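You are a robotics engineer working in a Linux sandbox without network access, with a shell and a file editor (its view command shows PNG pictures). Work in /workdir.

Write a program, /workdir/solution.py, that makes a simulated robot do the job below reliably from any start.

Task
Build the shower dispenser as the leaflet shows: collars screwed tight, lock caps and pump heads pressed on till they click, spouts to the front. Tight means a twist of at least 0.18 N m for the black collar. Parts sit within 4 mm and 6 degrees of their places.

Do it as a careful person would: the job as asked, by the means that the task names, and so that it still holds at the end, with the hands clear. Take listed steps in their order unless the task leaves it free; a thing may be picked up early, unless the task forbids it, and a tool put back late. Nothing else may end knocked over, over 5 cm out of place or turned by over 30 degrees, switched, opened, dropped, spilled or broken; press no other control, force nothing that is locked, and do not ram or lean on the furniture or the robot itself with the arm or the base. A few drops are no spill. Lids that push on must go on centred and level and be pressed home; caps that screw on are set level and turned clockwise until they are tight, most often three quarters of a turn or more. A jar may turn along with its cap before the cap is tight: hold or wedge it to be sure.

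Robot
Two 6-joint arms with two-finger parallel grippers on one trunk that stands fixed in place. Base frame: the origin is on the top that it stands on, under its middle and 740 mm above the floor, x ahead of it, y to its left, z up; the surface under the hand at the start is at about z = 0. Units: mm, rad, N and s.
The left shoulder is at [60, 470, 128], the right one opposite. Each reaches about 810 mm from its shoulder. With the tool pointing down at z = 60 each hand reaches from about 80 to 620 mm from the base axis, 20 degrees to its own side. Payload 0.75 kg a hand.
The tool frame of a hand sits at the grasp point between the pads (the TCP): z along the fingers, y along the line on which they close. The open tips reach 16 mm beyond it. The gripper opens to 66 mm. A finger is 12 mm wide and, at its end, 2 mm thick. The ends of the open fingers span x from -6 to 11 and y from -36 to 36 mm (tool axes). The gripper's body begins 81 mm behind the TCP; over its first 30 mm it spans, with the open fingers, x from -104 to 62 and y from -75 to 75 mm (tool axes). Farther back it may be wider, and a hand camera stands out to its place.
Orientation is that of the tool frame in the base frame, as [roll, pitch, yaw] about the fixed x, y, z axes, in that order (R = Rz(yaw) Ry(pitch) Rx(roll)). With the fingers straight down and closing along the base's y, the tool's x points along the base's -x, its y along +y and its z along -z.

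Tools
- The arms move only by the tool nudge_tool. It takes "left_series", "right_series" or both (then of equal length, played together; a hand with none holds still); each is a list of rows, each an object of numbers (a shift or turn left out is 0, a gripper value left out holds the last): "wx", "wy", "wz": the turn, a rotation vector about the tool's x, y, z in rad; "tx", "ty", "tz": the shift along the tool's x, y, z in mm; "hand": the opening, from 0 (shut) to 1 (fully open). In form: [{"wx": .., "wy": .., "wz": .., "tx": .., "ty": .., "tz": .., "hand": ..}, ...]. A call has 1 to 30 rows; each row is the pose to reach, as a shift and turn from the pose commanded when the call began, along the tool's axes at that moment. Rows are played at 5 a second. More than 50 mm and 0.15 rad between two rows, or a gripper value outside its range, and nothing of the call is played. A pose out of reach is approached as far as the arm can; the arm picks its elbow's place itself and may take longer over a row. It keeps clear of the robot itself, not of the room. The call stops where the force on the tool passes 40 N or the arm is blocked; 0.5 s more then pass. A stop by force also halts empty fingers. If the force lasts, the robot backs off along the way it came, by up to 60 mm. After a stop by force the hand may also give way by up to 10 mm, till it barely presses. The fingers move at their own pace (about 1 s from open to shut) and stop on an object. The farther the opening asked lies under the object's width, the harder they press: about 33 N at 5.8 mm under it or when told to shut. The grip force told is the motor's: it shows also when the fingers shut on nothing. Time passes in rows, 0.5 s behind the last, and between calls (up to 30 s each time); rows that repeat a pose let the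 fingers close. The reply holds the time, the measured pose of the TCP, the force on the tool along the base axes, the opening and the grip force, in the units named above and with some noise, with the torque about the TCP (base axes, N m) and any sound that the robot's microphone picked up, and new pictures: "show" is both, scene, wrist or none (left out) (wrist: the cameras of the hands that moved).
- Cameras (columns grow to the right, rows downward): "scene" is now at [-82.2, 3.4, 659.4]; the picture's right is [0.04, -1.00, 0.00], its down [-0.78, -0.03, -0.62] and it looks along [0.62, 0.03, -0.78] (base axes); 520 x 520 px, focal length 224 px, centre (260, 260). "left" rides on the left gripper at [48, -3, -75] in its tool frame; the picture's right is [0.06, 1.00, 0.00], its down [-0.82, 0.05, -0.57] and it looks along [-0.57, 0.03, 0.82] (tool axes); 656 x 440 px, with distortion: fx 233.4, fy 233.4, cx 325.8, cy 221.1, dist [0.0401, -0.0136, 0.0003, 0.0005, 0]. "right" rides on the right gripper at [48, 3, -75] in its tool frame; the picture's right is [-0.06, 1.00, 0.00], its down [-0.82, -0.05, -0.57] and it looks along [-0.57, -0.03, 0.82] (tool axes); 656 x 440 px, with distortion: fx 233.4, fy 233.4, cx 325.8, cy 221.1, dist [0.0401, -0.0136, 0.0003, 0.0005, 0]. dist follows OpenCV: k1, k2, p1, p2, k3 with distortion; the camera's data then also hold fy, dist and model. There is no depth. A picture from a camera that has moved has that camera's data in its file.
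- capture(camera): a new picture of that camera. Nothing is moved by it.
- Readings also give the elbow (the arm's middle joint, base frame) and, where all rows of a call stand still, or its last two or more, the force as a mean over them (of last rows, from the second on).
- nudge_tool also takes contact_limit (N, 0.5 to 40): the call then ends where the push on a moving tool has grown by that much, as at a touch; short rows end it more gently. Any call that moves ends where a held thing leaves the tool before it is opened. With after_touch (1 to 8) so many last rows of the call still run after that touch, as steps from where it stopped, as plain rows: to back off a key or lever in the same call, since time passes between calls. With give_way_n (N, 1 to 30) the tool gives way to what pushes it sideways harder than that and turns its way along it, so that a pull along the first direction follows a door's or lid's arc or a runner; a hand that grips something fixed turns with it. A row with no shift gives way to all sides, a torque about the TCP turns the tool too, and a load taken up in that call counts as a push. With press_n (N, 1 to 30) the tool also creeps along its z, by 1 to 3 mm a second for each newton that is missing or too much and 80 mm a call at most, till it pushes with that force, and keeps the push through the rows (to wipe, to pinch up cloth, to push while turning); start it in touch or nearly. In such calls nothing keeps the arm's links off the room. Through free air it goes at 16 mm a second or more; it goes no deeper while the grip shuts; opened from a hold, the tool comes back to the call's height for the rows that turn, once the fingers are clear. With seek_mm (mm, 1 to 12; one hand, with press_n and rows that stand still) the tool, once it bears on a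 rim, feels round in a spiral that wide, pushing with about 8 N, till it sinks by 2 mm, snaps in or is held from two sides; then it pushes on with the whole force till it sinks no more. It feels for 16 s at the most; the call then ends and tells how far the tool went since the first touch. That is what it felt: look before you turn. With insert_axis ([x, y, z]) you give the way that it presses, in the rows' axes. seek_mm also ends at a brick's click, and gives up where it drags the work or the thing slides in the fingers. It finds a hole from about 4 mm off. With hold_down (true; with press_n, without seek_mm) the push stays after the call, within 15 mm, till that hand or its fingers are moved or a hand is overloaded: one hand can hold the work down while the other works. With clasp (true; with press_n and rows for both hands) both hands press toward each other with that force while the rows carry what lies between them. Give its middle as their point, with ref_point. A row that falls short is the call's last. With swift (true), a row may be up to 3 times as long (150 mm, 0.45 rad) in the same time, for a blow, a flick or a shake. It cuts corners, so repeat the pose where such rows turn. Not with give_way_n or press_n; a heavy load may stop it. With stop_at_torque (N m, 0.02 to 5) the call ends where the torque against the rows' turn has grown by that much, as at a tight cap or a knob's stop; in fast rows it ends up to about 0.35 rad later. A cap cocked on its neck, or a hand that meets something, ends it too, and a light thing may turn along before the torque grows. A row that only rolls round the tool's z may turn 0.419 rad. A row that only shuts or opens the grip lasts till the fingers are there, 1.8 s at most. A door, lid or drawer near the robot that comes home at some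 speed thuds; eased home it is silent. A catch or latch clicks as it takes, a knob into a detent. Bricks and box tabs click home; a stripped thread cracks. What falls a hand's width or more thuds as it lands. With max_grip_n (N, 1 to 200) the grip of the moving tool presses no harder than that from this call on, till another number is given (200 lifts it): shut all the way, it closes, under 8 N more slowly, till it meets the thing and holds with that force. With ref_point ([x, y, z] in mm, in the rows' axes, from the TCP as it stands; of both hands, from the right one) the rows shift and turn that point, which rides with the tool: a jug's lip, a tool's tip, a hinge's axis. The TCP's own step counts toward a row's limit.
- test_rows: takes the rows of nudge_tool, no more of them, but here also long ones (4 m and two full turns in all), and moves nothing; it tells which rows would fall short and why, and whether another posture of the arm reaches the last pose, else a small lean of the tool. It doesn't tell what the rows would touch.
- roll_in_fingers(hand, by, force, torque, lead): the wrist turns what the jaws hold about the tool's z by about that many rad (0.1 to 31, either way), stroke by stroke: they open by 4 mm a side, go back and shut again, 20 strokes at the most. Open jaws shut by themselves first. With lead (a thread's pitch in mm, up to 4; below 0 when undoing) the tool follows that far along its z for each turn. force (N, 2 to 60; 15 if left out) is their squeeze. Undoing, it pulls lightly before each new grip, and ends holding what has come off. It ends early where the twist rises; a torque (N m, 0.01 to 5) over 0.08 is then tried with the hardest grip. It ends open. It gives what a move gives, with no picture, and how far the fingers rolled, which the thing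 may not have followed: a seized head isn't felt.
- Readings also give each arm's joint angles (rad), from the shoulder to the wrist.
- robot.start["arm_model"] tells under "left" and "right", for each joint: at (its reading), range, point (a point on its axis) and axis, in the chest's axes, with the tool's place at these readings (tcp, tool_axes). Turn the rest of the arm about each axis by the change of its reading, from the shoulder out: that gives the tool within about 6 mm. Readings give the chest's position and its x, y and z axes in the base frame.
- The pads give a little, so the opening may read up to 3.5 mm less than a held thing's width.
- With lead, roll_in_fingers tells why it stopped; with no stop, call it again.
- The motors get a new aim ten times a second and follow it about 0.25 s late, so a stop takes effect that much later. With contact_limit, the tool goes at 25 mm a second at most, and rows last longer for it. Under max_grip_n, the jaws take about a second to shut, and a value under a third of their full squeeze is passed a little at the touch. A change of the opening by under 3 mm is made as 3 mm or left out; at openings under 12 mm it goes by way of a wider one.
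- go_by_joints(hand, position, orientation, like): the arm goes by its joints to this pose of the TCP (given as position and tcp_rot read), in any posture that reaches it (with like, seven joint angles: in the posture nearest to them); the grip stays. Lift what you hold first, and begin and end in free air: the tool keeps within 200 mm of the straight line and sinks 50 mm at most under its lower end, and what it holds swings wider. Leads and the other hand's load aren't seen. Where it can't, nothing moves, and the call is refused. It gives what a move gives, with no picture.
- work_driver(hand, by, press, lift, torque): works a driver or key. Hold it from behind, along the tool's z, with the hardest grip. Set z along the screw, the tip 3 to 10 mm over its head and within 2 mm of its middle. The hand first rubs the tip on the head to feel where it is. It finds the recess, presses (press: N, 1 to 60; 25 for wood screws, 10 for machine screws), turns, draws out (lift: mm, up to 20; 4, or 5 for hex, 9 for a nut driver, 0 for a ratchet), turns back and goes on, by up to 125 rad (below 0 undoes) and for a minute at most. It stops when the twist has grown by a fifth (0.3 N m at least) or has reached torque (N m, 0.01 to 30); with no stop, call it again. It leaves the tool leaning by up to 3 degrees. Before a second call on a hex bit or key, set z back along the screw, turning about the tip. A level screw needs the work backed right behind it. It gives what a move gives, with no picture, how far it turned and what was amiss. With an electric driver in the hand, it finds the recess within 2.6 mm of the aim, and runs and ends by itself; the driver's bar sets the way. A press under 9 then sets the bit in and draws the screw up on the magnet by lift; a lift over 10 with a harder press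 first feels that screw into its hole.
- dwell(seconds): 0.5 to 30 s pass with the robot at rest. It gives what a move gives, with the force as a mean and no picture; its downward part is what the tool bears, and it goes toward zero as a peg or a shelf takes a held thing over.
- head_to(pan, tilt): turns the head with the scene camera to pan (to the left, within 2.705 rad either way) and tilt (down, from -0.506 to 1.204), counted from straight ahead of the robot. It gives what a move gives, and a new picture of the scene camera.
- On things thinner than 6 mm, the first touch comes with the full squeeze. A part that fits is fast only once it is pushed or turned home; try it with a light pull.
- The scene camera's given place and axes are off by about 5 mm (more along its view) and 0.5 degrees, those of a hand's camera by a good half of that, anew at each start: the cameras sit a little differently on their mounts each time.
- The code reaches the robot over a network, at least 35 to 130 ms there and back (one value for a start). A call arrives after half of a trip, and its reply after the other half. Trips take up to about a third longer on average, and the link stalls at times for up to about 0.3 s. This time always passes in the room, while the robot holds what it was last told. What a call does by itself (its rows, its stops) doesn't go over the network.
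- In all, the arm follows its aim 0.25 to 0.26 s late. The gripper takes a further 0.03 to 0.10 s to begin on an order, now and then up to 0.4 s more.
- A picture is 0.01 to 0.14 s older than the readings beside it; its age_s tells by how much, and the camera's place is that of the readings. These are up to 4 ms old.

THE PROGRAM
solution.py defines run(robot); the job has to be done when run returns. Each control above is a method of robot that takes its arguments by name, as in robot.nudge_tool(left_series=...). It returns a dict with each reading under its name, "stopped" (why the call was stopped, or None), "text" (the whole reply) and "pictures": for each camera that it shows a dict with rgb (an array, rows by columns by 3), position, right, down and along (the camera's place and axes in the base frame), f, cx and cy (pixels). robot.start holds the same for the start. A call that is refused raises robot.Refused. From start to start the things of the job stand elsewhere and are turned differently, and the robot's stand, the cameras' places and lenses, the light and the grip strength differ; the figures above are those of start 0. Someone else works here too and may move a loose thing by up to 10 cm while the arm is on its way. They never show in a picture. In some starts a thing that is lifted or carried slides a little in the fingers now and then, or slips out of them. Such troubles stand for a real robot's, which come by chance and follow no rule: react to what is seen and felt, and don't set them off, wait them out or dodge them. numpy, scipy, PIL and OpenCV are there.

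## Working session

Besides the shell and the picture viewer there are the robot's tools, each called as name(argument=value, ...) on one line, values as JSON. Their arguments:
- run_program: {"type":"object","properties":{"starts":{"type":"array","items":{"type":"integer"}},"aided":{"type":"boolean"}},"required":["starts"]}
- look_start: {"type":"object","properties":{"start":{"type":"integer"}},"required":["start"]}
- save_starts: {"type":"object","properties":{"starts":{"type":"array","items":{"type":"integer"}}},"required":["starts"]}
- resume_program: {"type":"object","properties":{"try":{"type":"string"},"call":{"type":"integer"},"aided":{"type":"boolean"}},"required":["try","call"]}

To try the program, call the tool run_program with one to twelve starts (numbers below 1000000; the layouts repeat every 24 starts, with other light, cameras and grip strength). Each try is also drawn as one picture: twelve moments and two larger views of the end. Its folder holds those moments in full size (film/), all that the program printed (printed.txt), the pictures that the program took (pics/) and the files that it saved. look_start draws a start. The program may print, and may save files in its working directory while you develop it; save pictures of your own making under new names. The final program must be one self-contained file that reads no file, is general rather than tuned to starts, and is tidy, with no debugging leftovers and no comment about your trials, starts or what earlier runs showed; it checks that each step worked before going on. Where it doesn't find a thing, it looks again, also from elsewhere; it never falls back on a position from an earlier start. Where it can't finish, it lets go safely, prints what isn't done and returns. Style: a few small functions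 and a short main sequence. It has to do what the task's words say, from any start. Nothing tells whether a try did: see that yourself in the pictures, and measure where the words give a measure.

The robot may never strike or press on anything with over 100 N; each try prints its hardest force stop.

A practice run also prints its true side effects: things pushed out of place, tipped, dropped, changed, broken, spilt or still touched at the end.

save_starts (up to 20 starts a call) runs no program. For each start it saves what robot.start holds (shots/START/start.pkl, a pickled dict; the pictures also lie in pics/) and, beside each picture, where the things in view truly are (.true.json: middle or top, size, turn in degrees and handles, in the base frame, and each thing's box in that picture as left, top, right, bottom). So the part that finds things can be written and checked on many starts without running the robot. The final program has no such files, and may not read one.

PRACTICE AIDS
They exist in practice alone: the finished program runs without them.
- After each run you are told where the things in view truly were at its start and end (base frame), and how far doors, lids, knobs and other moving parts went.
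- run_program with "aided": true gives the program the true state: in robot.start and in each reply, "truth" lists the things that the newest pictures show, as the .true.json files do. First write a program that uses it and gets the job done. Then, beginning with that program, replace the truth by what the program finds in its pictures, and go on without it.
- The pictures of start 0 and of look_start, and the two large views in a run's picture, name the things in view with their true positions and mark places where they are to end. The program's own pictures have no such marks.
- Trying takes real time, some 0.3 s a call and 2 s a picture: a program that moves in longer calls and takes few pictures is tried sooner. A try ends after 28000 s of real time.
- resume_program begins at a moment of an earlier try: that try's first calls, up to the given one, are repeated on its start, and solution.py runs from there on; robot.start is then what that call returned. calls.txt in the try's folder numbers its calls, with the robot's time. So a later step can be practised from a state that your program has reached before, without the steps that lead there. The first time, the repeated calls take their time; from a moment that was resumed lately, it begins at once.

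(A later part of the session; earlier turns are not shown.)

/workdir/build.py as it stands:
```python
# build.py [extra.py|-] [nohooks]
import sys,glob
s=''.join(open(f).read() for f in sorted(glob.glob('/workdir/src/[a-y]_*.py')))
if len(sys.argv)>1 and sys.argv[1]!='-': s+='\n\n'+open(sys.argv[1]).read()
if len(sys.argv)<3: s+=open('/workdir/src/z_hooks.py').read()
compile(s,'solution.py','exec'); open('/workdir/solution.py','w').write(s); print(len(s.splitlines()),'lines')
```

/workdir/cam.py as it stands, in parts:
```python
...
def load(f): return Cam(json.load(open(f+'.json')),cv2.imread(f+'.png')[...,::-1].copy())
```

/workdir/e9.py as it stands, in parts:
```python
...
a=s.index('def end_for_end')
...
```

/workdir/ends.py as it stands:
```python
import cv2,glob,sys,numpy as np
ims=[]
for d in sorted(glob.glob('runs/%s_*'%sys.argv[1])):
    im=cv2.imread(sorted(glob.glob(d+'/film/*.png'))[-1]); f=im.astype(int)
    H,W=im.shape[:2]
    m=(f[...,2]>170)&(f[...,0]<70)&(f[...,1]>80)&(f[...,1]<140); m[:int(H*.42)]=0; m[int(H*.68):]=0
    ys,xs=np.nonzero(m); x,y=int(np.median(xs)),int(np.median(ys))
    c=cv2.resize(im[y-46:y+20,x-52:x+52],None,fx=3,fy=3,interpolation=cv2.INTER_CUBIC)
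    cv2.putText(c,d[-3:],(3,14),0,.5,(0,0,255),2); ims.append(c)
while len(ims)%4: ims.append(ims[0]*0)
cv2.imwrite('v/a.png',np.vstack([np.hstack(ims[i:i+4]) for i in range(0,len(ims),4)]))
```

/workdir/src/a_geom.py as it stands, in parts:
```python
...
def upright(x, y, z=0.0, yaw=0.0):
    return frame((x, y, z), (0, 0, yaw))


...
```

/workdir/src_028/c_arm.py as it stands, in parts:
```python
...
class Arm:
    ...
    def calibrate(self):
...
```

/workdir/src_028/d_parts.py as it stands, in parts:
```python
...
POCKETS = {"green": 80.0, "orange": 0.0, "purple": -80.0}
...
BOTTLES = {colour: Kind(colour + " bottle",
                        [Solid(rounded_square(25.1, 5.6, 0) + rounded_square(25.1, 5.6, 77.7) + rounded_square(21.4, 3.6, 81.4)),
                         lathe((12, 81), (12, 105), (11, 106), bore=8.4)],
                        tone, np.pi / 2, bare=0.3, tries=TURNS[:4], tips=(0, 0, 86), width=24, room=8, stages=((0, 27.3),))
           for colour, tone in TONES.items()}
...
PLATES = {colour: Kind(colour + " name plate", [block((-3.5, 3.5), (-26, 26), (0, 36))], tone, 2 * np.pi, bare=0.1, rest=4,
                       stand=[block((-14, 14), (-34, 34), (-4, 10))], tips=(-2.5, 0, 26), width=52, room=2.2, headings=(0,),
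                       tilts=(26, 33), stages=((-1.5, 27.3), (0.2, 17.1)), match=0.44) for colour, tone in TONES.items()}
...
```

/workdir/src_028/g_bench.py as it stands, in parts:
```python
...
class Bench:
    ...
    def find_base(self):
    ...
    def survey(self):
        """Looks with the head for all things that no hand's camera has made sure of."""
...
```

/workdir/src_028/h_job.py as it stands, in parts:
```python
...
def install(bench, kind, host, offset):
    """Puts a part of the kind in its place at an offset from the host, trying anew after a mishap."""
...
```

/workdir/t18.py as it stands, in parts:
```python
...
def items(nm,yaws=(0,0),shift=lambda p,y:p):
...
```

View /workdir/v/a.png

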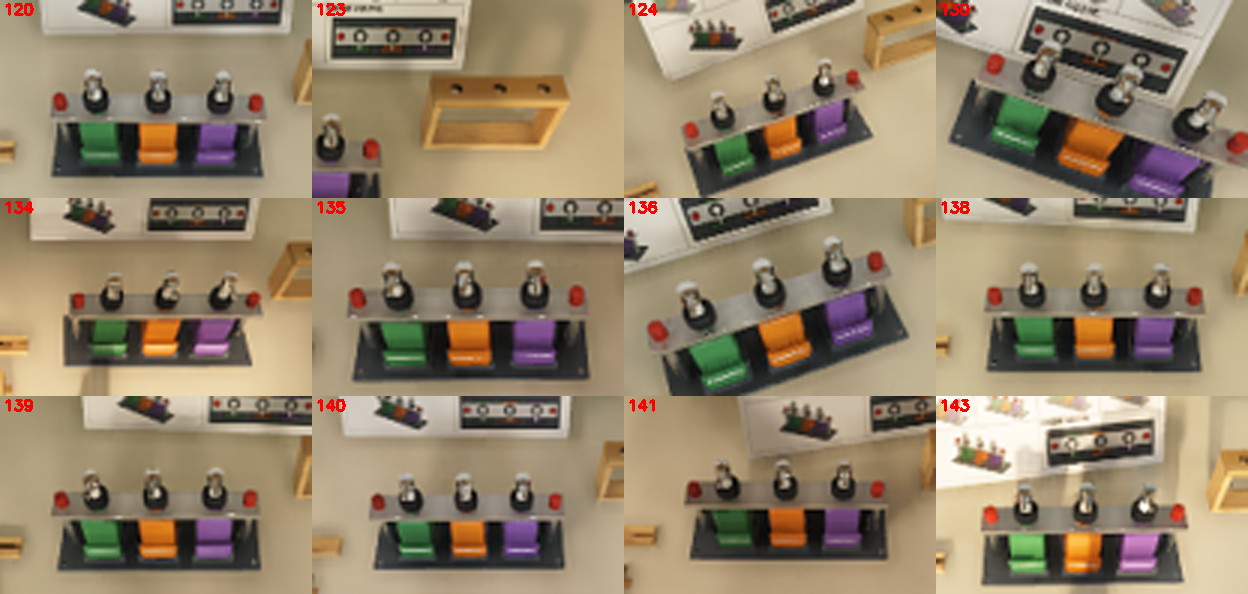

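run_program(starts=[145,146,149,150,151,152,153,155,156,157,161,166], aided=false)

```text
start 145: the program ran to its end; ended at 1763 s after 989 calls; force stops 0; side effects: none; picture: runs/029_start145/film.png
truly, at the start (base frame, mm): green dispenser bottle middle [566.0, 410.0, 53.0], turned 160.0 degrees; green name plate middle [319.0, 288.0, 22.0], turned -90.0 degrees; dip tube pump middle [434.0, -194.0, 71.0], turned -90.0 degrees; orange dispenser bottle middle [472.0, 196.0, 53.0], turned -82.0 degrees; orange name plate middle [319.0, 412.0, 22.0], turned -90.0 degrees; dip tube pump middle [434.0, -250.0, 71.0], turned -90.0 degrees; purple dispenser bottle middle [400.0, 420.0, 53.0], turned 151.0 degrees; purple name plate middle [319.0, 350.0, 22.0], turned -90.0 degrees; dip tube pump middle [434.0, -306.0, 71.0], turned -90.0 degrees; lock bar middle [239.0, 340.0, 16.0], turned -90.0 degrees; black collar middle [202.0, -138.0, 9.0], turned -31.0 degrees; pump head middle [132.0, -52.0, 11.0], turned -79.0 degrees; black collar middle [374.0, -234.0, 9.0], turned 18.0 degrees; pump head middle [218.0, -217.0, 11.0], turned -115.0 degrees; black collar middle [340.0, -336.0, 9.0], turned -160.0 degrees; pump head middle [160.0, -285.0, 11.0], turned 71.0 degrees
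truly, at the end (base frame, mm): green dispenser bottle middle [334.0, 130.0, 59.0], turned 89.0 degrees; green name plate middle [300.0, 130.0, 24.0], turned -90.0 degrees; dip tube pump middle [334.0, 130.0, 82.0], turned -58.0 degrees; orange dispenser bottle middle [334.0, 50.0, 59.0], turned -91.0 degrees; orange name plate middle [300.0, 49.0, 24.0], turned -90.0 degrees; dip tube pump middle [334.0, 50.0, 82.0], turned -61.0 degrees; purple dispenser bottle middle [335.0, -30.0, 59.0], turned 90.0 degrees; purple name plate middle [299.0, -31.0, 24.0], turned -90.0 degrees; dip tube pump middle [334.0, -29.0, 82.0], turned -45.0 degrees; lock bar middle [334.0, 50.0, 91.0], turned -90.0 degrees; black collar middle [334.0, 130.0, 109.0], turned -15.0 degrees; pump head middle [323.0, 131.0, 147.0], turned -91.0 degrees; black collar middle [334.0, 50.0, 109.0], turned 50.0 degrees; pump head middle [323.0, 50.0, 146.0], turned -91.0 degrees; black collar middle [335.0, -30.0, 109.0], turned -142.0 degrees; pump head middle [323.0, -30.0, 147.0], turned -88.0 degrees

start 146: the program ran to its end; ended at 2018 s after 1120 calls; force stops 0; side effects: none; picture: runs/029_start146/film.png
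truly, at the start (base frame, mm): green dispenser bottle middle [429.0, 227.0, 53.0], turned -21.0 degrees; green name plate middle [319.0, 38.0, 22.0], turned -90.0 degrees; dip tube pump middle [434.0, -444.0, 71.0], turned -90.0 degrees; orange dispenser bottle middle [506.0, 127.0, 53.0], turned 30.0 degrees; orange name plate middle [319.0, 162.0, 22.0], turned -90.0 degrees; dip tube pump middle [434.0, -500.0, 71.0], turned -90.0 degrees; purple dispenser bottle middle [164.0, 26.0, 53.0], turned -82.0 degrees; purple name plate middle [319.0, 100.0, 22.0], turned -90.0 degrees; dip tube pump middle [434.0, -556.0, 71.0], turned -90.0 degrees; lock bar middle [239.0, 90.0, 16.0], turned -90.0 degrees; black collar middle [366.0, -416.0, 9.0], turned -60.0 degrees; pump head middle [216.0, -335.0, 11.0], turned -74.0 degrees; black collar middle [366.0, -473.0, 9.0], turned -81.0 degrees; pump head middle [193.0, -490.0, 11.0], turned -107.0 degrees; black collar middle [350.0, -567.0, 9.0], turned -67.0 degrees; pump head middle [254.0, -593.0, 11.0], turned 6.0 degrees
truly, at the end (base frame, mm): green dispenser bottle middle [334.0, -120.0, 59.0], turned -91.0 degrees; green name plate middle [299.0, -120.0, 24.0], turned -90.0 degrees; orange dispenser bottle middle [334.0, -200.0, 59.0], turned -1.0 degrees; orange name plate middle [300.0, -200.0, 24.0], turned -90.0 degrees; purple dispenser bottle middle [334.0, -280.0, 59.0], turned -92.0 degrees; purple name plate middle [300.0, -280.0, 24.0], turned -90.0 degrees; dip tube pump middle [334.0, -280.0, 82.0], turned -96.0 degrees; lock bar middle [334.0, -200.0, 91.0], turned -90.0 degrees; black collar middle [334.0, -120.0, 109.0], turned 47.0 degrees; pump head middle [323.0, -120.0, 146.0],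 turned -90.0 degrees; black collar middle [334.0, -200.0, 109.0], turned -68.0 degrees; pump head middle [323.0, -200.0, 147.0], turned -89.0 degrees; black collar middle [334.0, -280.0, 109.0], turned -53.0 degrees; pump head middle [323.0, -280.0, 147.0], turned -91.0 degrees; red lock cap middle [334.0, -72.0, 104.0], turned -136.0 degrees; red lock cap middle [334.0, -328.0, 104.0], turned -160.0 degrees

start 149: the program ran to its end; ended at 1031 s after 412 calls; force stops 0; side effects: none; picture: runs/029_start149/film.png
truly, at the start (base frame, mm): green dispenser bottle middle [89.0, -63.0, 53.0], turned -141.0 degrees; green name plate middle [219.0, 188.0, 22.0], turned -90.0 degrees; dip tube pump middle [334.0, -294.0, 71.0], turned -90.0 degrees; orange dispenser bottle middle [292.0, 398.0, 53.0], turned 157.0 degrees; orange name plate middle [219.0, 312.0, 22.0], turned -90.0 degrees; dip tube pump middle [334.0, -350.0, 71.0], turned -90.0 degrees; purple dispenser bottle middle [292.0, 228.0, 53.0], turned -68.0 degrees; purple name plate middle [219.0, 250.0, 22.0], turned -90.0 degrees; dip tube pump middle [334.0, -406.0, 71.0], turned -90.0 degrees; lock bar middle [139.0, 240.0, 16.0], turned -90.0 degrees; black collar middle [261.0, -253.0, 9.0], turned -88.0 degrees; pump head middle [188.0, -294.0, 11.0], turned -51.0 degrees; black collar middle [271.0, -310.0, 9.0], turned -101.0 degrees; pump head middle [37.0, -273.0, 11.0], turned -103.0 degrees; black collar middle [269.0, -414.0, 9.0], turned -106.0 degrees; pump head middle [193.0, -429.0, 11.0], turned -94.0 degrees
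truly, at the end (base frame, mm): green dispenser bottle middle [234.0, 29.0, 59.0], turned 180.0 degrees; green name plate middle [199.0, 30.0, 24.0], turned -90.0 degrees; dip tube pump middle [334.0, -294.0, 71.0], turned -90.0 degrees; orange dispenser bottle middle [234.0, -50.0, 59.0], turned 89.0 degrees; orange name plate middle [200.0, -51.0, 24.0], turned -90.0 degrees; dip tube pump middle [334.0, -350.0, 71.0], turned -90.0 degrees; purple dispenser bottle middle [234.0, -130.0, 59.0], turned -92.0 degrees; purple name plate middle [277.0, 252.0, 4.0], turned -60.0 degrees; dip tube pump middle [334.0, -406.0, 71.0], turned -90.0 degrees; lock bar middle [139.0, 240.0, 16.0], turned -90.0 degrees; black collar middle [261.0, -253.0, 9.0], turned -88.0 degrees; pump head middle [188.0, -294.0, 11.0], turned -51.0 degrees; black collar middle [271.0, -310.0, 9.0], turned -101.0 degrees; pump head middle [37.0, -273.0, 11.0], turned -103.0 degrees; black collar middle [269.0, -414.0, 9.0], turned -106.0 degrees; pump head middle [193.0, -429.0, 11.0], turned -94.0 degrees
Not done: the purple name plate is not where it was seen. Still to be fitted: 3 x pump, 1 x lock bar, 1 x purple name plate, 2 x lock cap, 3 x collar, 3 x pump head

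start 150: the program ran to its end; ended at 1859 s after 1053 calls; force stops 0; side effects: none; picture: runs/029_start150/film.png
truly, at the start (base frame, mm): green dispenser bottle middle [454.0, 5.0, 53.0], turned 171.0 degrees; green name plate middle [319.0, 238.0, 22.0], turned -90.0 degrees; dip tube pump middle [434.0, -244.0, 71.0], turned -90.0 degrees; orange dispenser bottle middle [453.0, 116.0, 53.0], turned 57.0 degrees; orange name plate middle [319.0, 362.0, 22.0], turned -90.0 degrees; dip tube pump middle [434.0, -300.0, 71.0], turned -90.0 degrees; purple dispenser bottle middle [428.0, 344.0, 53.0], turned 121.0 degrees; purple name plate middle [319.0, 300.0, 22.0], turned -90.0 degrees; dip tube pump middle [434.0, -356.0, 71.0], turned -90.0 degrees; lock bar middle [239.0, 290.0, 16.0], turned -90.0 degrees; black collar middle [356.0, -200.0, 9.0], turned -96.0 degrees; pump head middle [197.0, -264.0, 11.0], turned -88.0 degrees; black collar middle [331.0, -294.0, 9.0], turned 0.0 degrees; pump head middle [131.0, -197.0, 11.0], turned -134.0 degrees; black collar middle [315.0, -373.0, 9.0], turned -75.0 degrees; pump head middle [177.0, -369.0, 11.0], turned -58.0 degrees
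truly, at the end (base frame, mm): green dispenser bottle middle [334.0, 80.0, 59.0], turned 179.0 degrees; green name plate middle [299.0, 80.0, 24.0], turned -90.0 degrees; orange dispenser bottle middle [334.0, 0.0, 59.0], turned 0.0 degrees; orange name plate middle [299.0, 0.0, 24.0], turned -90.0 degrees; dip tube pump middle [334.0, 0.0, 82.0], turned -61.0 degrees; purple dispenser bottle middle [334.0, -80.0, 59.0], turned 89.0 degrees; purple name plate middle [299.0, -81.0, 24.0], turned -90.0 degrees; dip tube pump middle [334.0, -79.0, 82.0], turned -46.0 degrees; lock bar middle [333.0, 0.0, 91.0], turned -90.0 degrees; black collar middle [334.0, 80.0, 109.0], turned -81.0 degrees; pump head middle [323.0, 0.0, 146.0], turned -90.0 degrees; black collar middle [334.0, 0.0, 109.0], turned 15.0 degrees; pump head middle [323.0, 80.0, 147.0], turned -90.0 degrees; black collar middle [334.0, -80.0, 109.0], turned -75.0 degrees; pump head middle [323.0, -79.0, 147.0], turned -90.0 degrees; red lock cap middle [334.0, 128.0, 104.0], turned -76.0 degrees

start 151: the program ran to its end; ended at 1954 s after 1075 calls; force stops 0; side effects: none; picture: runs/029_start151/film.png
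truly, at the start (base frame, mm): green dispenser bottle middle [535.0, 378.0, 53.0], turned -57.0 degrees; green name plate middle [319.0, 288.0, 22.0], turned -90.0 degrees; dip tube pump middle [434.0, -194.0, 71.0], turned -90.0 degrees; orange dispenser bottle middle [399.0, 251.0, 53.0], turned -103.0 degrees; orange name plate middle [319.0, 412.0, 22.0], turned -90.0 degrees; dip tube pump middle [434.0, -250.0, 71.0], turned -90.0 degrees; purple dispenser bottle middle [63.0, 201.0, 53.0], turned -12.0 degrees; purple name plate middle [319.0, 350.0, 22.0], turned -90.0 degrees; dip tube pump middle [434.0, -306.0, 71.0], turned -90.0 degrees; lock bar middle [239.0, 340.0, 16.0], turned -90.0 degrees; black collar middle [256.0, -136.0, 9.0], turned -62.0 degrees; pump head middle [328.0, -242.0, 11.0], turned -162.0 degrees; black collar middle [352.0, -182.0, 9.0], turned -73.0 degrees; pump head middle [244.0, -236.0, 11.0], turned -67.0 degrees; black collar middle [379.0, -355.0, 9.0], turned -77.0 degrees; pump head middle [303.0, -332.0, 11.0], turned -51.0 degrees
truly, at the end (base frame, mm): green dispenser bottle middle [334.0, 130.0, 59.0], turned -91.0 degrees; green name plate middle [300.0, 130.0, 24.0], turned -91.0 degrees; dip tube pump middle [333.0, 130.0, 82.0], turned -61.0 degrees; orange dispenser bottle middle [334.0, 50.0, 59.0], turned -91.0 degrees; orange name plate middle [300.0, 50.0, 24.0], turned -90.0 degrees; dip tube pump middle [334.0, 50.0, 82.0], turned -62.0 degrees; purple dispenser bottle middle [333.0, -30.0, 59.0], turned 0.0 degrees; purple name plate middle [300.0, -31.0, 24.0], turned -90.0 degrees; dip tube pump middle [333.0, -30.0, 82.0], turned -74.0 degrees; lock bar middle [334.0, 50.0, 91.0], turned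 -90.0 degrees; black collar middle [334.0, 130.0, 109.0], turned -92.0 degrees; pump head middle [323.0, 50.0, 146.0], turned -91.0 degrees; black collar middle [334.0, 50.0, 109.0], turned -60.0 degrees; pump head middle [323.0, 130.0, 146.0], turned -91.0 degrees; black collar middle [333.0, -30.0, 109.0], turned -48.0 degrees; pump head middle [322.0, -30.0, 146.0], turned -90.0 degrees

start 152: the program ran to its end; ended at 1891 s after 1050 calls; force stops 0; side effects: none; picture: runs/029_start152/film.png
truly, at the start (base frame, mm): green dispenser bottle middle [474.0, 285.0, 53.0], turned 26.0 degrees; green name plate middle [319.0, 288.0, 22.0], turned -90.0 degrees; dip tube pump middle [434.0, -194.0, 71.0], turned -90.0 degrees; orange dispenser bottle middle [438.0, 200.0, 53.0], turned 131.0 degrees; orange name plate middle [319.0, 412.0, 22.0], turned -90.0 degrees; dip tube pump middle [434.0, -250.0, 71.0], turned -90.0 degrees; purple dispenser bottle middle [527.0, 480.0, 53.0], turned -22.0 degrees; purple name plate middle [319.0, 350.0, 22.0], turned -90.0 degrees; dip tube pump middle [434.0, -306.0, 71.0], turned -90.0 degrees; lock bar middle [236.0, 340.0, 16.0], turned -91.0 degrees; black collar middle [367.0, -142.0, 9.0], turned -38.0 degrees; pump head middle [153.0, -83.0, 11.0], turned -128.0 degrees; black collar middle [344.0, -201.0, 9.0], turned -111.0 degrees; pump head middle [171.0, -179.0, 11.0], turned -108.0 degrees; black collar middle [346.0, -369.0, 9.0], turned -122.0 degrees; pump head middle [199.0, -239.0, 11.0], turned 125.0 degrees
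truly, at the end (base frame, mm): green dispenser bottle middle [333.0, 130.0, 59.0], turned 0.0 degrees; green name plate middle [300.0, 130.0, 24.0], turned -90.0 degrees; dip tube pump middle [333.0, 131.0, 82.0], turned -62.0 degrees; orange dispenser bottle middle [333.0, 50.0, 59.0], turned 90.0 degrees; orange name plate middle [300.0, 50.0, 24.0], turned -89.0 degrees; dip tube pump middle [334.0, 50.0, 82.0], turned -62.0 degrees; purple dispenser bottle middle [334.0, -30.0, 59.0], turned -90.0 degrees; purple name plate middle [300.0, -31.0, 24.0], turned -90.0 degrees; dip tube pump middle [333.0, -30.0, 82.0], turned -107.0 degrees; lock bar middle [333.0, 50.0, 91.0], turned -90.0 degrees; black collar middle [333.0, 130.0, 109.0], turned -27.0 degrees; pump head middle [323.0, 131.0, 147.0], turned -90.0 degrees; black collar middle [333.0, 50.0, 109.0], turned -106.0 degrees; pump head middle [323.0, 51.0, 147.0], turned -91.0 degrees; black collar middle [334.0, -30.0, 109.0], turned -94.0 degrees; pump head middle [323.0, -30.0, 147.0], turned -91.0 degrees

start 153: the program ran to its end; ended at 1876 s after 1050 calls; force stops 0; side effects: none; picture: runs/029_start153/film.png
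truly, at the start (base frame, mm): green dispenser bottle middle [390.0, 249.0, 53.0], turned -90.0 degrees; green name plate middle [319.0, 288.0, 22.0], turned -90.0 degrees; dip tube pump middle [434.0, -194.0, 71.0], turned -90.0 degrees; orange dispenser bottle middle [478.0, 243.0, 53.0], turned -152.0 degrees; orange name plate middle [319.0, 412.0, 22.0], turned -90.0 degrees; dip tube pump middle [434.0, -250.0, 71.0], turned -90.0 degrees; purple dispenser bottle middle [535.0, 416.0, 53.0], turned 25.0 degrees; purple name plate middle [319.0, 350.0, 22.0], turned -90.0 degrees; dip tube pump middle [434.0, -306.0, 71.0], turned -90.0 degrees; lock bar middle [239.0, 340.0, 16.0], turned -90.0 degrees; black collar middle [234.0, -69.0, 9.0], turned -33.0 degrees; pump head middle [148.0, -181.0, 11.0], turned -57.0 degrees; black collar middle [350.0, -240.0, 9.0], turned -128.0 degrees; pump head middle [135.0, -241.0, 11.0], turned -110.0 degrees; black collar middle [338.0, -305.0, 9.0], turned -117.0 degrees; pump head middle [308.0, -364.0, 11.0], turned -99.0 degrees
truly, at the end (base frame, mm): green dispenser bottle middle [334.0, 130.0, 59.0], turned -91.0 degrees; green name plate middle [300.0, 130.0, 24.0], turned -90.0 degrees; dip tube pump middle [334.0, 130.0, 82.0], turned -76.0 degrees; orange dispenser bottle middle [334.0, 51.0, 59.0], turned -180.0 degrees; orange name plate middle [300.0, 49.0, 24.0], turned -90.0 degrees; purple dispenser bottle middle [334.0, -30.0, 59.0], turned -1.0 degrees; purple name plate middle [299.0, -31.0, 24.0], turned -89.0 degrees; dip tube pump middle [334.0, -30.0, 82.0], turned -63.0 degrees; lock bar middle [335.0, 50.0, 91.0], turned -90.0 degrees; black collar middle [334.0, 130.0, 109.0],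 turned -46.0 degrees; pump head middle [323.0, 130.0, 147.0], turned -91.0 degrees; black collar middle [334.0, 51.0, 109.0], turned -110.0 degrees; pump head middle [323.0, 51.0, 146.0], turned -89.0 degrees; black collar middle [334.0, -30.0, 109.0], turned -100.0 degrees; pump head middle [323.0, -30.0, 147.0], turned -90.0 degrees; red lock cap middle [334.0, 178.0, 104.0], turned 66.0 degrees

start 155: the program ran to its end; ended at 1873 s after 1071 calls; force stops 0; side effects: none; picture: runs/029_start155/film.png
truly, at the start (base frame, mm): green dispenser bottle middle [507.0, 219.0, 53.0], turned 86.0 degrees; green name plate middle [319.0, 288.0, 22.0], turned -90.0 degrees; dip tube pump middle [434.0, -194.0, 71.0], turned -90.0 degrees; orange dispenser bottle middle [497.0, 450.0, 53.0], turned 138.0 degrees; orange name plate middle [319.0, 412.0, 22.0], turned -90.0 degrees; dip tube pump middle [434.0, -250.0, 71.0], turned -90.0 degrees; purple dispenser bottle middle [446.0, 319.0, 53.0], turned -38.0 degrees; purple name plate middle [319.0, 350.0, 22.0], turned -90.0 degrees; dip tube pump middle [434.0, -306.0, 71.0], turned -90.0 degrees; lock bar middle [239.0, 340.0, 16.0], turned -90.0 degrees; black collar middle [371.0, -159.0, 9.0], turned -80.0 degrees; pump head middle [231.0, -199.0, 11.0], turned -35.0 degrees; black collar middle [341.0, -220.0, 9.0], turned -90.0 degrees; pump head middle [331.0, -284.0, 11.0], turned 165.0 degrees; black collar middle [374.0, -350.0, 9.0], turned -66.0 degrees; pump head middle [149.0, -301.0, 11.0], turned -58.0 degrees
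truly, at the end (base frame, mm): green dispenser bottle middle [334.0, 130.0, 59.0], turned 89.0 degrees; green name plate middle [300.0, 130.0, 24.0], turned -90.0 degrees; dip tube pump middle [334.0, 130.0, 82.0], turned -59.0 degrees; orange dispenser bottle middle [334.0, 51.0, 59.0], turned 90.0 degrees; orange name plate middle [300.0, 51.0, 24.0], turned -90.0 degrees; purple dispenser bottle middle [333.0, -29.0, 59.0], turned -90.0 degrees; purple name plate middle [300.0, -30.0, 24.0], turned -90.0 degrees; dip tube pump middle [333.0, -29.0, 82.0], turned -66.0 degrees; lock bar middle [334.0, 50.0, 91.0], turned -90.0 degrees; black collar middle [334.0, 130.0, 109.0], turned -61.0 degrees; pump head middle [323.0, 131.0, 147.0], turned -91.0 degrees; black collar middle [334.0, 51.0, 109.0], turned -85.0 degrees; pump head middle [323.0, 51.0, 147.0], turned -91.0 degrees; black collar middle [333.0, -29.0, 109.0], turned -47.0 degrees; pump head middle [322.0, -29.0, 147.0], turned -89.0 degrees; red lock cap middle [334.0, 178.0, 104.0], turned 0.0 degrees

start 156: the program ran to its end; ended at 1866 s after 1051 calls; force stops 0; side effects: none; picture: runs/029_start156/film.png
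truly, at the start (base frame, mm): green dispenser bottle middle [547.0, 412.0, 53.0], turned 117.0 degrees; green name plate middle [319.0, 288.0, 22.0], turned -90.0 degrees; dip tube pump middle [434.0, -194.0, 71.0], turned -90.0 degrees; orange dispenser bottle middle [345.0, 492.0, 53.0], turned -115.0 degrees; orange name plate middle [319.0, 412.0, 22.0], turned -90.0 degrees; dip tube pump middle [434.0, -250.0, 71.0], turned -90.0 degrees; purple dispenser bottle middle [438.0, 189.0, 53.0], turned -169.0 degrees; purple name plate middle [319.0, 350.0, 22.0], turned -90.0 degrees; dip tube pump middle [434.0, -306.0, 71.0], turned -90.0 degrees; lock bar middle [239.0, 340.0, 16.0], turned -90.0 degrees; black collar middle [322.0, -166.0, 9.0], turned -84.0 degrees; pump head middle [182.0, -213.0, 11.0], turned -83.0 degrees; black collar middle [319.0, -250.0, 9.0], turned -75.0 degrees; pump head middle [264.0, -139.0, 11.0], turned -89.0 degrees; black collar middle [314.0, -364.0, 9.0], turned 92.0 degrees; pump head middle [204.0, -266.0, 11.0], turned -97.0 degrees
truly, at the end (base frame, mm): green dispenser bottle middle [334.0, 131.0, 59.0], turned 90.0 degrees; green name plate middle [300.0, 130.0, 24.0], turned -90.0 degrees; dip tube pump middle [334.0, 131.0, 82.0], turned -59.0 degrees; orange dispenser bottle middle [335.0, 51.0, 59.0], turned 180.0 degrees; orange name plate middle [300.0, 50.0, 24.0], turned -89.0 degrees; dip tube pump middle [335.0, 51.0, 82.0], turned -59.0 degrees; purple dispenser bottle middle [334.0, -30.0, 59.0], turned 179.0 degrees; purple name plate middle [300.0, -30.0, 24.0], turned -89.0 degrees; dip tube pump middle [334.0, -31.0, 82.0], turned -45.0 degrees; lock bar middle [333.0, 50.0, 91.0], turned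 -90.0 degrees; black collar middle [334.0, 131.0, 109.0], turned -109.0 degrees; pump head middle [324.0, 51.0, 146.0], turned -91.0 degrees; black collar middle [335.0, 51.0, 109.0], turned -58.0 degrees; pump head middle [324.0, 131.0, 146.0], turned -91.0 degrees; black collar middle [334.0, -30.0, 109.0], turned 121.0 degrees; pump head middle [323.0, -31.0, 146.0], turned -89.0 degrees

start 157: the program ran to its end; ended at 2303 s after 1296 calls; force stops 0; side effects: none; picture: runs/029_start157/film.png
truly, at the start (base frame, mm): green dispenser bottle middle [446.0, 400.0, 53.0], turned -45.0 degrees; green name plate middle [319.0, 188.0, 22.0], turned -90.0 degrees; dip tube pump middle [434.0, -294.0, 71.0], turned -90.0 degrees; orange dispenser bottle middle [67.0, 157.0, 53.0], turned 95.0 degrees; orange name plate middle [319.0, 312.0, 22.0], turned -90.0 degrees; dip tube pump middle [434.0, -350.0, 71.0], turned -90.0 degrees; purple dispenser bottle middle [419.0, 134.0, 53.0], turned 68.0 degrees; purple name plate middle [319.0, 250.0, 22.0], turned -90.0 degrees; dip tube pump middle [434.0, -406.0, 71.0], turned -90.0 degrees; lock bar middle [239.0, 240.0, 16.0], turned -90.0 degrees; black collar middle [345.0, -301.0, 9.0], turned -84.0 degrees; pump head middle [159.0, -278.0, 11.0], turned -114.0 degrees; black collar middle [338.0, -378.0, 9.0], turned 109.0 degrees; pump head middle [253.0, -289.0, 11.0], turned -111.0 degrees; black collar middle [345.0, -479.0, 9.0], turned -171.0 degrees; pump head middle [218.0, -389.0, 11.0], turned -123.0 degrees
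truly, at the end (base frame, mm): green dispenser bottle middle [333.0, 30.0, 59.0], turned -90.0 degrees; green name plate middle [300.0, 30.0, 24.0], turned -90.0 degrees; dip tube pump middle [333.0, 30.0, 82.0], turned -46.0 degrees; orange dispenser bottle middle [334.0, -50.0, 59.0], turned 90.0 degrees; orange name plate middle [300.0, -51.0, 24.0], turned -90.0 degrees; dip tube pump middle [334.0, -51.0, 82.0], turned -55.0 degrees; purple dispenser bottle middle [335.0, -130.0, 59.0], turned 0.0 degrees; purple name plate middle [300.0, -130.0, 24.0], turned -90.0 degrees; lock bar middle [334.0, -49.0, 91.0], turned -90.0 degrees; black collar middle [333.0, 30.0, 109.0], turned -63.0 degrees; pump head middle [323.0, -51.0, 146.0], turned -89.0 degrees; black collar middle [334.0, -50.0, 109.0], turned 123.0 degrees; pump head middle [323.0, 30.0, 147.0], turned -90.0 degrees; black collar middle [335.0, -130.0, 109.0], turned -141.0 degrees; pump head middle [323.0, -131.0, 146.0], turned -89.0 degrees; red lock cap middle [334.0, 78.0, 104.0], turned -155.0 degrees

start 161: the program ran to its end; ended at 1869 s after 1035 calls; force stops 0; side effects: none; picture: runs/029_start161/film.png
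truly, at the start (base frame, mm): green dispenser bottle middle [525.0, 236.0, 53.0], turned 7.0 degrees; green name plate middle [319.0, 288.0, 22.0], turned -90.0 degrees; dip tube pump middle [434.0, -194.0, 71.0], turned -90.0 degrees; orange dispenser bottle middle [419.0, 165.0, 53.0], turned 146.0 degrees; orange name plate middle [319.0, 412.0, 22.0], turned -90.0 degrees; dip tube pump middle [434.0, -250.0, 71.0], turned -90.0 degrees; purple dispenser bottle middle [548.0, 439.0, 53.0], turned 61.0 degrees; purple name plate middle [319.0, 350.0, 22.0], turned -90.0 degrees; dip tube pump middle [434.0, -306.0, 71.0], turned -90.0 degrees; lock bar middle [239.0, 340.0, 16.0], turned -90.0 degrees; black collar middle [426.0, -98.0, 9.0], turned -20.0 degrees; pump head middle [194.0, -62.0, 11.0], turned -91.0 degrees; black collar middle [339.0, -171.0, 9.0], turned -98.0 degrees; pump head middle [212.0, -239.0, 11.0], turned -83.0 degrees; black collar middle [342.0, -297.0, 9.0], turned 9.0 degrees; pump head middle [181.0, -316.0, 11.0], turned -64.0 degrees
truly, at the end (base frame, mm): green dispenser bottle middle [334.0, 130.0, 59.0], turned -1.0 degrees; green name plate middle [300.0, 130.0, 24.0], turned -90.0 degrees; dip tube pump middle [334.0, 130.0, 82.0], turned -83.0 degrees; orange dispenser bottle middle [334.0, 50.0, 59.0], turned 89.0 degrees; orange name plate middle [300.0, 49.0, 24.0], turned -90.0 degrees; dip tube pump middle [334.0, 50.0, 82.0], turned -62.0 degrees; purple dispenser bottle middle [334.0, -30.0, 59.0], turned -1.0 degrees; purple name plate middle [300.0, -31.0, 24.0], turned -90.0 degrees; dip tube pump middle [334.0, -30.0, 82.0], turned -59.0 degrees; lock bar middle [335.0, 50.0, 91.0], turned -90.0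 degrees; black collar middle [334.0, 130.0, 109.0], turned 23.0 degrees; pump head middle [323.0, 130.0, 147.0], turned -90.0 degrees; black collar middle [334.0, 50.0, 109.0], turned -92.0 degrees; pump head middle [323.0, 50.0, 146.0], turned -91.0 degrees; black collar middle [334.0, -30.0, 109.0], turned 24.0 degrees; pump head middle [323.0, -30.0, 147.0], turned -89.0 degrees

start 166: the program ran to its end; ended at 2028 s after 1091 calls; force stops 0; side effects: none; picture: runs/029_start166/film.png
truly, at the start (base frame, mm): green dispenser bottle middle [35.0, 256.0, 53.0], turned 161.0 degrees; green name plate middle [319.0, 288.0, 22.0], turned -90.0 degrees; dip tube pump middle [434.0, -194.0, 71.0], turned -90.0 degrees; orange dispenser bottle middle [427.0, 318.0, 53.0], turned 124.0 degrees; orange name plate middle [319.0, 412.0, 22.0], turned -90.0 degrees; dip tube pump middle [434.0, -250.0, 71.0], turned -90.0 degrees; purple dispenser bottle middle [500.0, 145.0, 53.0], turned 165.0 degrees; purple name plate middle [319.0, 350.0, 22.0], turned -90.0 degrees; dip tube pump middle [434.0, -306.0, 71.0], turned -90.0 degrees; lock bar middle [239.0, 340.0, 16.0], turned -90.0 degrees; black collar middle [409.0, -116.0, 9.0], turned -107.0 degrees; pump head middle [255.0, -155.0, 11.0], turned -80.0 degrees; black collar middle [186.0, -197.0, 9.0], turned 104.0 degrees; pump head middle [165.0, -123.0, 11.0], turned -125.0 degrees; black collar middle [358.0, -242.0, 9.0], turned -108.0 degrees; pump head middle [155.0, -295.0, 11.0], turned -76.0 degrees
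truly, at the end (base frame, mm): green dispenser bottle middle [334.0, 130.0, 59.0], turned 179.0 degrees; green name plate middle [300.0, 130.0, 24.0], turned -90.0 degrees; dip tube pump middle [334.0, 130.0, 82.0], turned -89.0 degrees; orange dispenser bottle middle [333.0, 51.0, 59.0], turned 90.0 degrees; orange name plate middle [300.0, 50.0, 24.0], turned -90.0 degrees; dip tube pump middle [333.0, 50.0, 82.0], turned -59.0 degrees; purple dispenser bottle middle [334.0, -30.0, 59.0], turned -180.0 degrees; purple name plate middle [299.0, -31.0, 24.0], turned -90.0 degrees; dip tube pump middle [334.0, -31.0, 82.0], turned -60.0 degrees; lock bar middle [333.0, 50.0, 91.0], turned -90.0 degrees; black collar middle [334.0, 130.0, 109.0], turned 45.0 degrees; pump head middle [323.0, 130.0, 146.0], turned -90.0 degrees; black collar middle [333.0, 51.0, 109.0], turned 93.0 degrees; pump head middle [322.0, 50.0, 147.0], turned -90.0 degrees; black collar middle [334.0, -30.0, 109.0], turned -75.0 degrees; pump head middle [323.0, -31.0, 146.0], turned -89.0 degrees
```

```bash
cd /workdir; cmp solution.py sol028.py && echo same; ls runs/029_start149/pics/*.png | xargs -n1 basename | tr '\n' ' ' | cut -c1-1800; echo; cat runs/029_start149/pics/$(ls runs/029_start149/pics | grep json | sed -n 80p) | tr -d ' \n' | cut -c1-400; python3 ends.py 029
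```

```text
same
000_left.png 000_right.png 000_scene.png 006_scene.png 007_scene.png 010_right.png 012_right.png 017_right.png 020_right.png 023_right.png 026_right.png 031_left.png 033_left.png 038_left.png 041_left.png 043_left.png 046_left.png 049_left.png 060_left.png 064_left.png 068_left.png 087_left.png 089_left.png 096_left.png 100_left.png 103_left.png 116_left.png 123_right.png 130_right.png 132_right.png 137_right.png 153_right.png 159_left.png 168_left.png 170_left.png 172_left.png 177_left.png 181_left.png 184_left.png 193_left.png 197_left.png 205_left.png 208_left.png 210_left.png 214_left.png 220_left.png 233_left.png 237_left.png 239_left.png 242_left.png 244_left.png 248_scene.png 251_left.png 254_left.png 261_left.png 267_left.png 272_left.png 277_left.png 282_left.png 296_left.png 301_left.png 317_left.png 319_left.png 323_left.png 325_left.png 328_scene.png 331_left.png 333_left.png 336_left.png 339_left.png 342_scene.png 345_left.png 347_left.png 350_left.png 353_left.png 355_scene.png 358_left.png 360_left.png 363_left.png 365_left.png 368_left.png 370_left.png 373_left.png 375_left.png 378_left.png 381_left.png 383_left.png 386_left.png 388_left.png 392_scene.png 395_left.png 397_left.png 400_left.png 402_left.png 406_scene.png 409_left.png 411_left.png 413_left.png 416_left.png 418_left.png 421_left.png 424_left.png 427_scene.png 430_left.png 432_left.png 435_left.png 437_left.png 439_scene.png 442_left.png 444_left.png 446_left.png 449_left.png 451_left.png 454_left.png 456_left.png 460_scene.png 

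{"position":[191.0,304.9,137.5],"right":[0.4721,0.8808,0.0358],"down":[0.4158,-0.2583,0.872],"along":[0.7774,-0.3968,-0.4882],"f":233.4,"cx":325.8,"cy":221.1,"fy":233.4,"dist":[0.0401,-0.0136,0.0003,0.0005,0],"model":"radial","age_s":0.077}
```

View /workdir/v/a.png

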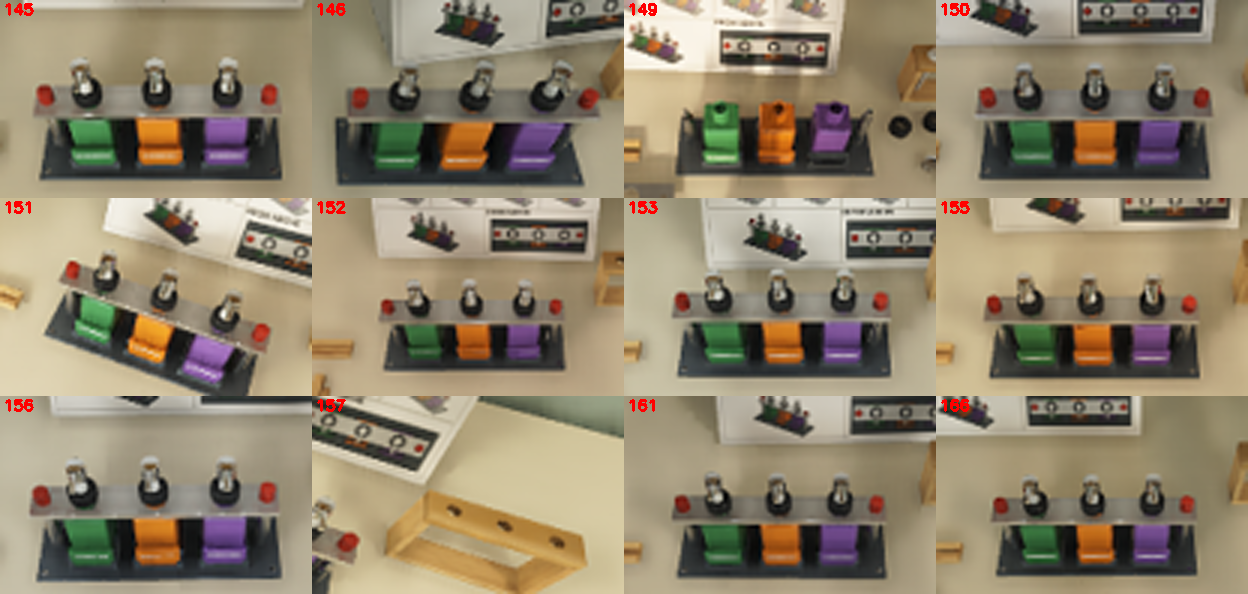

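```bash
cd /workdir && cat > seq.py <<'E'
import sys,cv2,glob,json,numpy as np
d=sys.argv[1]; cols=int(sys.argv[2]); ims=[]
for n in sys.argv[3:]:
    f=glob.glob(f'runs/{d}/pics/{int(n):03d}_*.png')[0]; im=cv2.imread(f); j=json.load(open(f[:-3]+'json'))
    im=im[130:350,110:430] if 'scene' in f else cv2.resize(im[::-1,::-1],(320,220),interpolation=cv2.INTER_AREA)
    im=im.copy(); cv2.putText(im,'%s %s'%(n,np.round(j['position']).astype(int)),(3,13),0,.42,(0,0,255),1); ims.append(im)
while len(ims)%cols: ims.append(ims[0]*0)
cv2.imwrite('v/a.png',np.vstack([np.hstack(ims[i:i+cols]) for i in range(0,len(ims),cols)]))
E
python3 seq.py 029_start149 4 233 237 248 251 254 261 301 317 319 323 325 328 331 333 336 342
```

```text
(no output)
```

View /workdir/v/a.png

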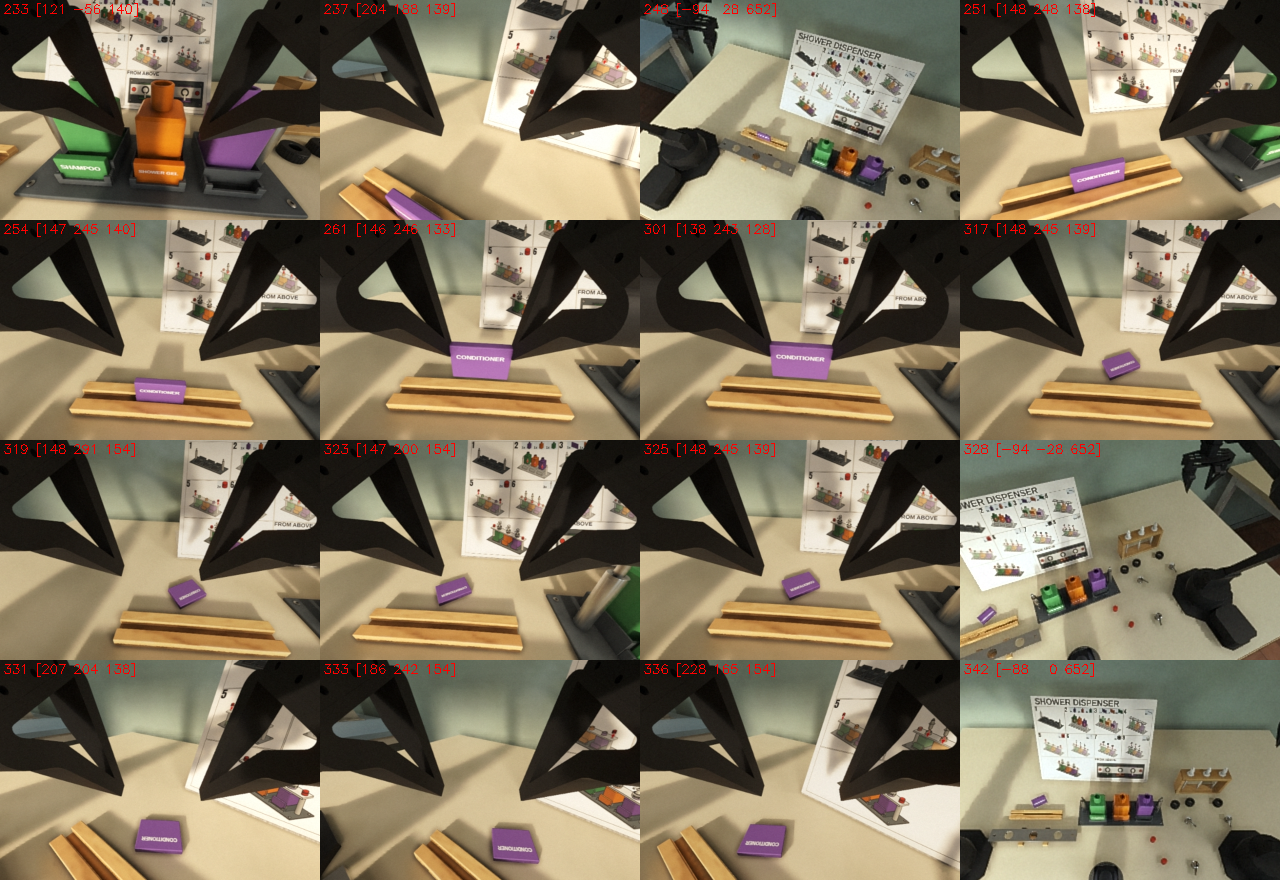

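```bash
cd /workdir && python3 seq.py 029_start149 4 267 272 277 282 296 301 177 214; awk 'NR>=205 && NR<=292 {printf "%s:%s%s ", $1,$2,($4=="nudge_tool"?"":"/"substr($4,1,4))}' runs/029_start149/calls.txt
```

```text
205:453.1 206:455.4 207:456.1 208:459.4 209:460.2 210:467.7 211:469.1 212:470.4/head 213:492.7 214:494.7 215:495.5 216:499.3 217:500.1 218:503.0 219:505.0 220:506.6 221:507.8 222:509.3 223:511.5 224:512.3 225:520.0 226:523.2 227:530.0 228:533.4 229:534.2 230:535.5 231:536.7 232:537.9 233:539.1 234:539.9 235:541.3 236:542.5 237:543.6 238:544.8 239:545.6 240:547.0 241:548.1 242:549.4 243:550.6 244:551.4 245:552.8 246:554.0 247:555.1 248:556.3 249:558.5 250:559.9 251:561.3 252:562.7 253:564.1 254:565.5 255:567.5 256:568.3/go_b 257:569.1 258:570.5 259:571.7 260:572.9 261:574.1 262:574.8 263:576.2 264:577.4 265:584.0 266:590.6 267:593.6 268:595.0 269:596.4 270:597.8 271:599.1 272:600.1 273:601.1 274:603.7 275:604.5 276:607.2 277:608.0 278:610.8 279:611.6 280:614.6 281:616.8 282:617.6 283:620.6 284:621.4 285:628.6 286:629.8 287:631.4/head 288:651.1 289:653.5 290:654.2 291:657.2 292:658.0 
```

View /workdir/v/a.png

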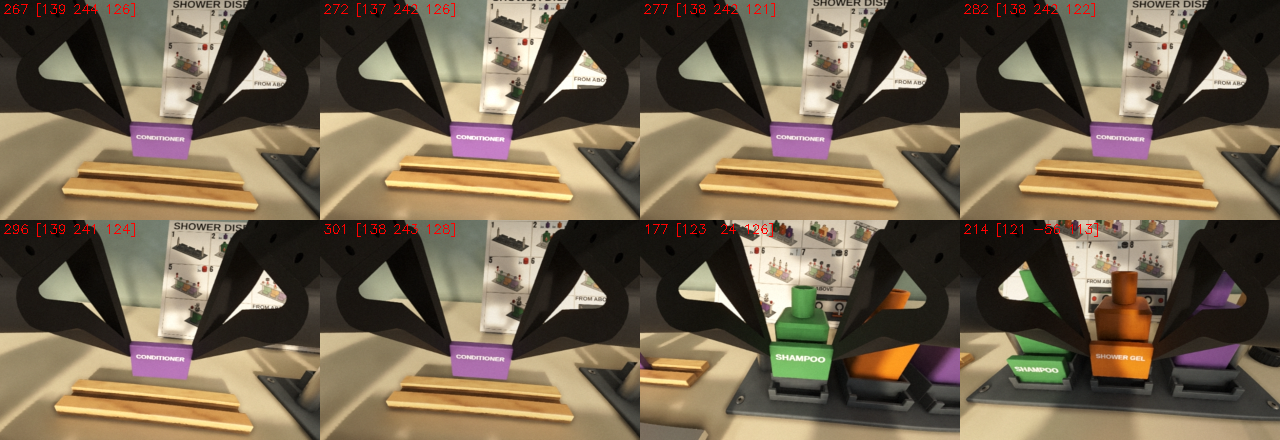

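```bash
cd /workdir && ./lg 024_start77 "purple name|SET_DOWN|REACH|TROUBLE" 0 999 14 150; cat > x5.py <<'E'
def build(bench):
    base = bench.find_base()
    bench.survey()
    for arm in reversed(bench.arms):
        bench.calibrate(arm)
    for colour, y in reversed(POCKETS.items()):
        install(bench, BOTTLES[colour], base, upright(0, y, 6))
    for colour, y in POCKETS.items():
        install(bench, PLATES[colour], base, upright(-34.4, y, 6))
E
python3 build.py x5.py
```

```text
[6 11] SURVEY base 242 -56; pump rack 343 -359; leaflet 382 44; green bottle 94 -69; orange bottle 297 392; purple bottle 299 223; pump 344 -303; pump
[254 509] LOCATE purple name plate (224.9 244.5 4.6 | 0.0 -0.1 0.1) [(140, 0.69), (141, 0.64), (142, 1.0), (143, 0.4)]
[260 520] TAKE purple name plate left-relay tilt 26 cost 7.2 w 50.8
[270 536] LINE_UP purple name plate z 8.5 bias [0. 0. 0.] miss (-0.8 -0.8 0.9 | 0.0 0.1 0.1)
[275 544] SET_DOWN 
[280 565] LOCATE purple name plate (113.3 -58.9 2.7 | -0.0 -0.0 -0.8) [(150, 0.93), (151, 0.6), (152, 0.73), (153, 1.0)]
[290 580] TAKE purple name plate right tilt 26 cost 10.2 w 50.8
[296 591] LINE_UP purple name plate z 31.8 bias [0. 0. 0.] miss (0.3 0.7 -0.8 | 0.1 0.4 0.0)
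[306 604] LINE_UP purple name plate z 21.6 bias [0. 0. 0.] miss (0.0 1.2 0.7 | -0.1 -0.1 -0.0)
[315 617] INSPECT purple name plate (-33.5 -80.6 6.0 | 0.0 0.0 0.5)
1629 lines
```

run_program(starts=[149], aided=true)

```text
start 149: the program ran to its end; ended at 595 s after 277 calls; force stops 0; side effects: none; picture: runs/030_start149/film.png
truly, at the start (base frame, mm): green dispenser bottle middle [89.0, -63.0, 53.0], turned -141.0 degrees; green name plate middle [219.0, 188.0, 22.0], turned -90.0 degrees; dip tube pump middle [334.0, -294.0, 71.0], turned -90.0 degrees; orange dispenser bottle middle [292.0, 398.0, 53.0], turned 157.0 degrees; orange name plate middle [219.0, 312.0, 22.0], turned -90.0 degrees; dip tube pump middle [334.0, -350.0, 71.0], turned -90.0 degrees; purple dispenser bottle middle [292.0, 228.0, 53.0], turned -68.0 degrees; purple name plate middle [219.0, 250.0, 22.0], turned -90.0 degrees; dip tube pump middle [334.0, -406.0, 71.0], turned -90.0 degrees; lock bar middle [139.0, 240.0, 16.0], turned -90.0 degrees; black collar middle [261.0, -253.0, 9.0], turned -88.0 degrees; pump head middle [188.0, -294.0, 11.0], turned -51.0 degrees; black collar middle [271.0, -310.0, 9.0], turned -101.0 degrees; pump head middle [37.0, -273.0, 11.0], turned -103.0 degrees; black collar middle [269.0, -414.0, 9.0], turned -106.0 degrees; pump head middle [193.0, -429.0, 11.0], turned -94.0 degrees
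truly, at the end (base frame, mm): green dispenser bottle middle [235.0, 30.0, 59.0], turned 179.0 degrees; green name plate middle [199.0, 31.0, 24.0], turned -90.0 degrees; dip tube pump middle [334.0, -294.0, 71.0], turned -90.0 degrees; orange dispenser bottle middle [234.0, -50.0, 59.0], turned 89.0 degrees; orange name plate middle [200.0, -50.0, 24.0], turned -89.0 degrees; dip tube pump middle [334.0, -350.0, 71.0], turned -90.0 degrees; purple dispenser bottle middle [234.0, -130.0, 59.0], turned -92.0 degrees; purple name plate middle [200.0, -130.0, 24.0], turned -90.0 degrees; dip tube pump middle [334.0, -406.0, 71.0], turned -90.0 degrees; lock bar middle [139.0, 240.0, 16.0], turned -90.0 degrees; black collar middle [261.0, -253.0, 9.0], turned -88.0 degrees; pump head middle [188.0, -294.0, 11.0], turned -51.0 degrees; black collar middle [271.0, -310.0, 9.0], turned -101.0 degrees; pump head middle [37.0, -273.0, 11.0], turned -103.0 degrees; black collar middle [269.0, -414.0, 9.0], turned -106.0 degrees; pump head middle [193.0, -429.0, 11.0], turned -94.0 degrees
```

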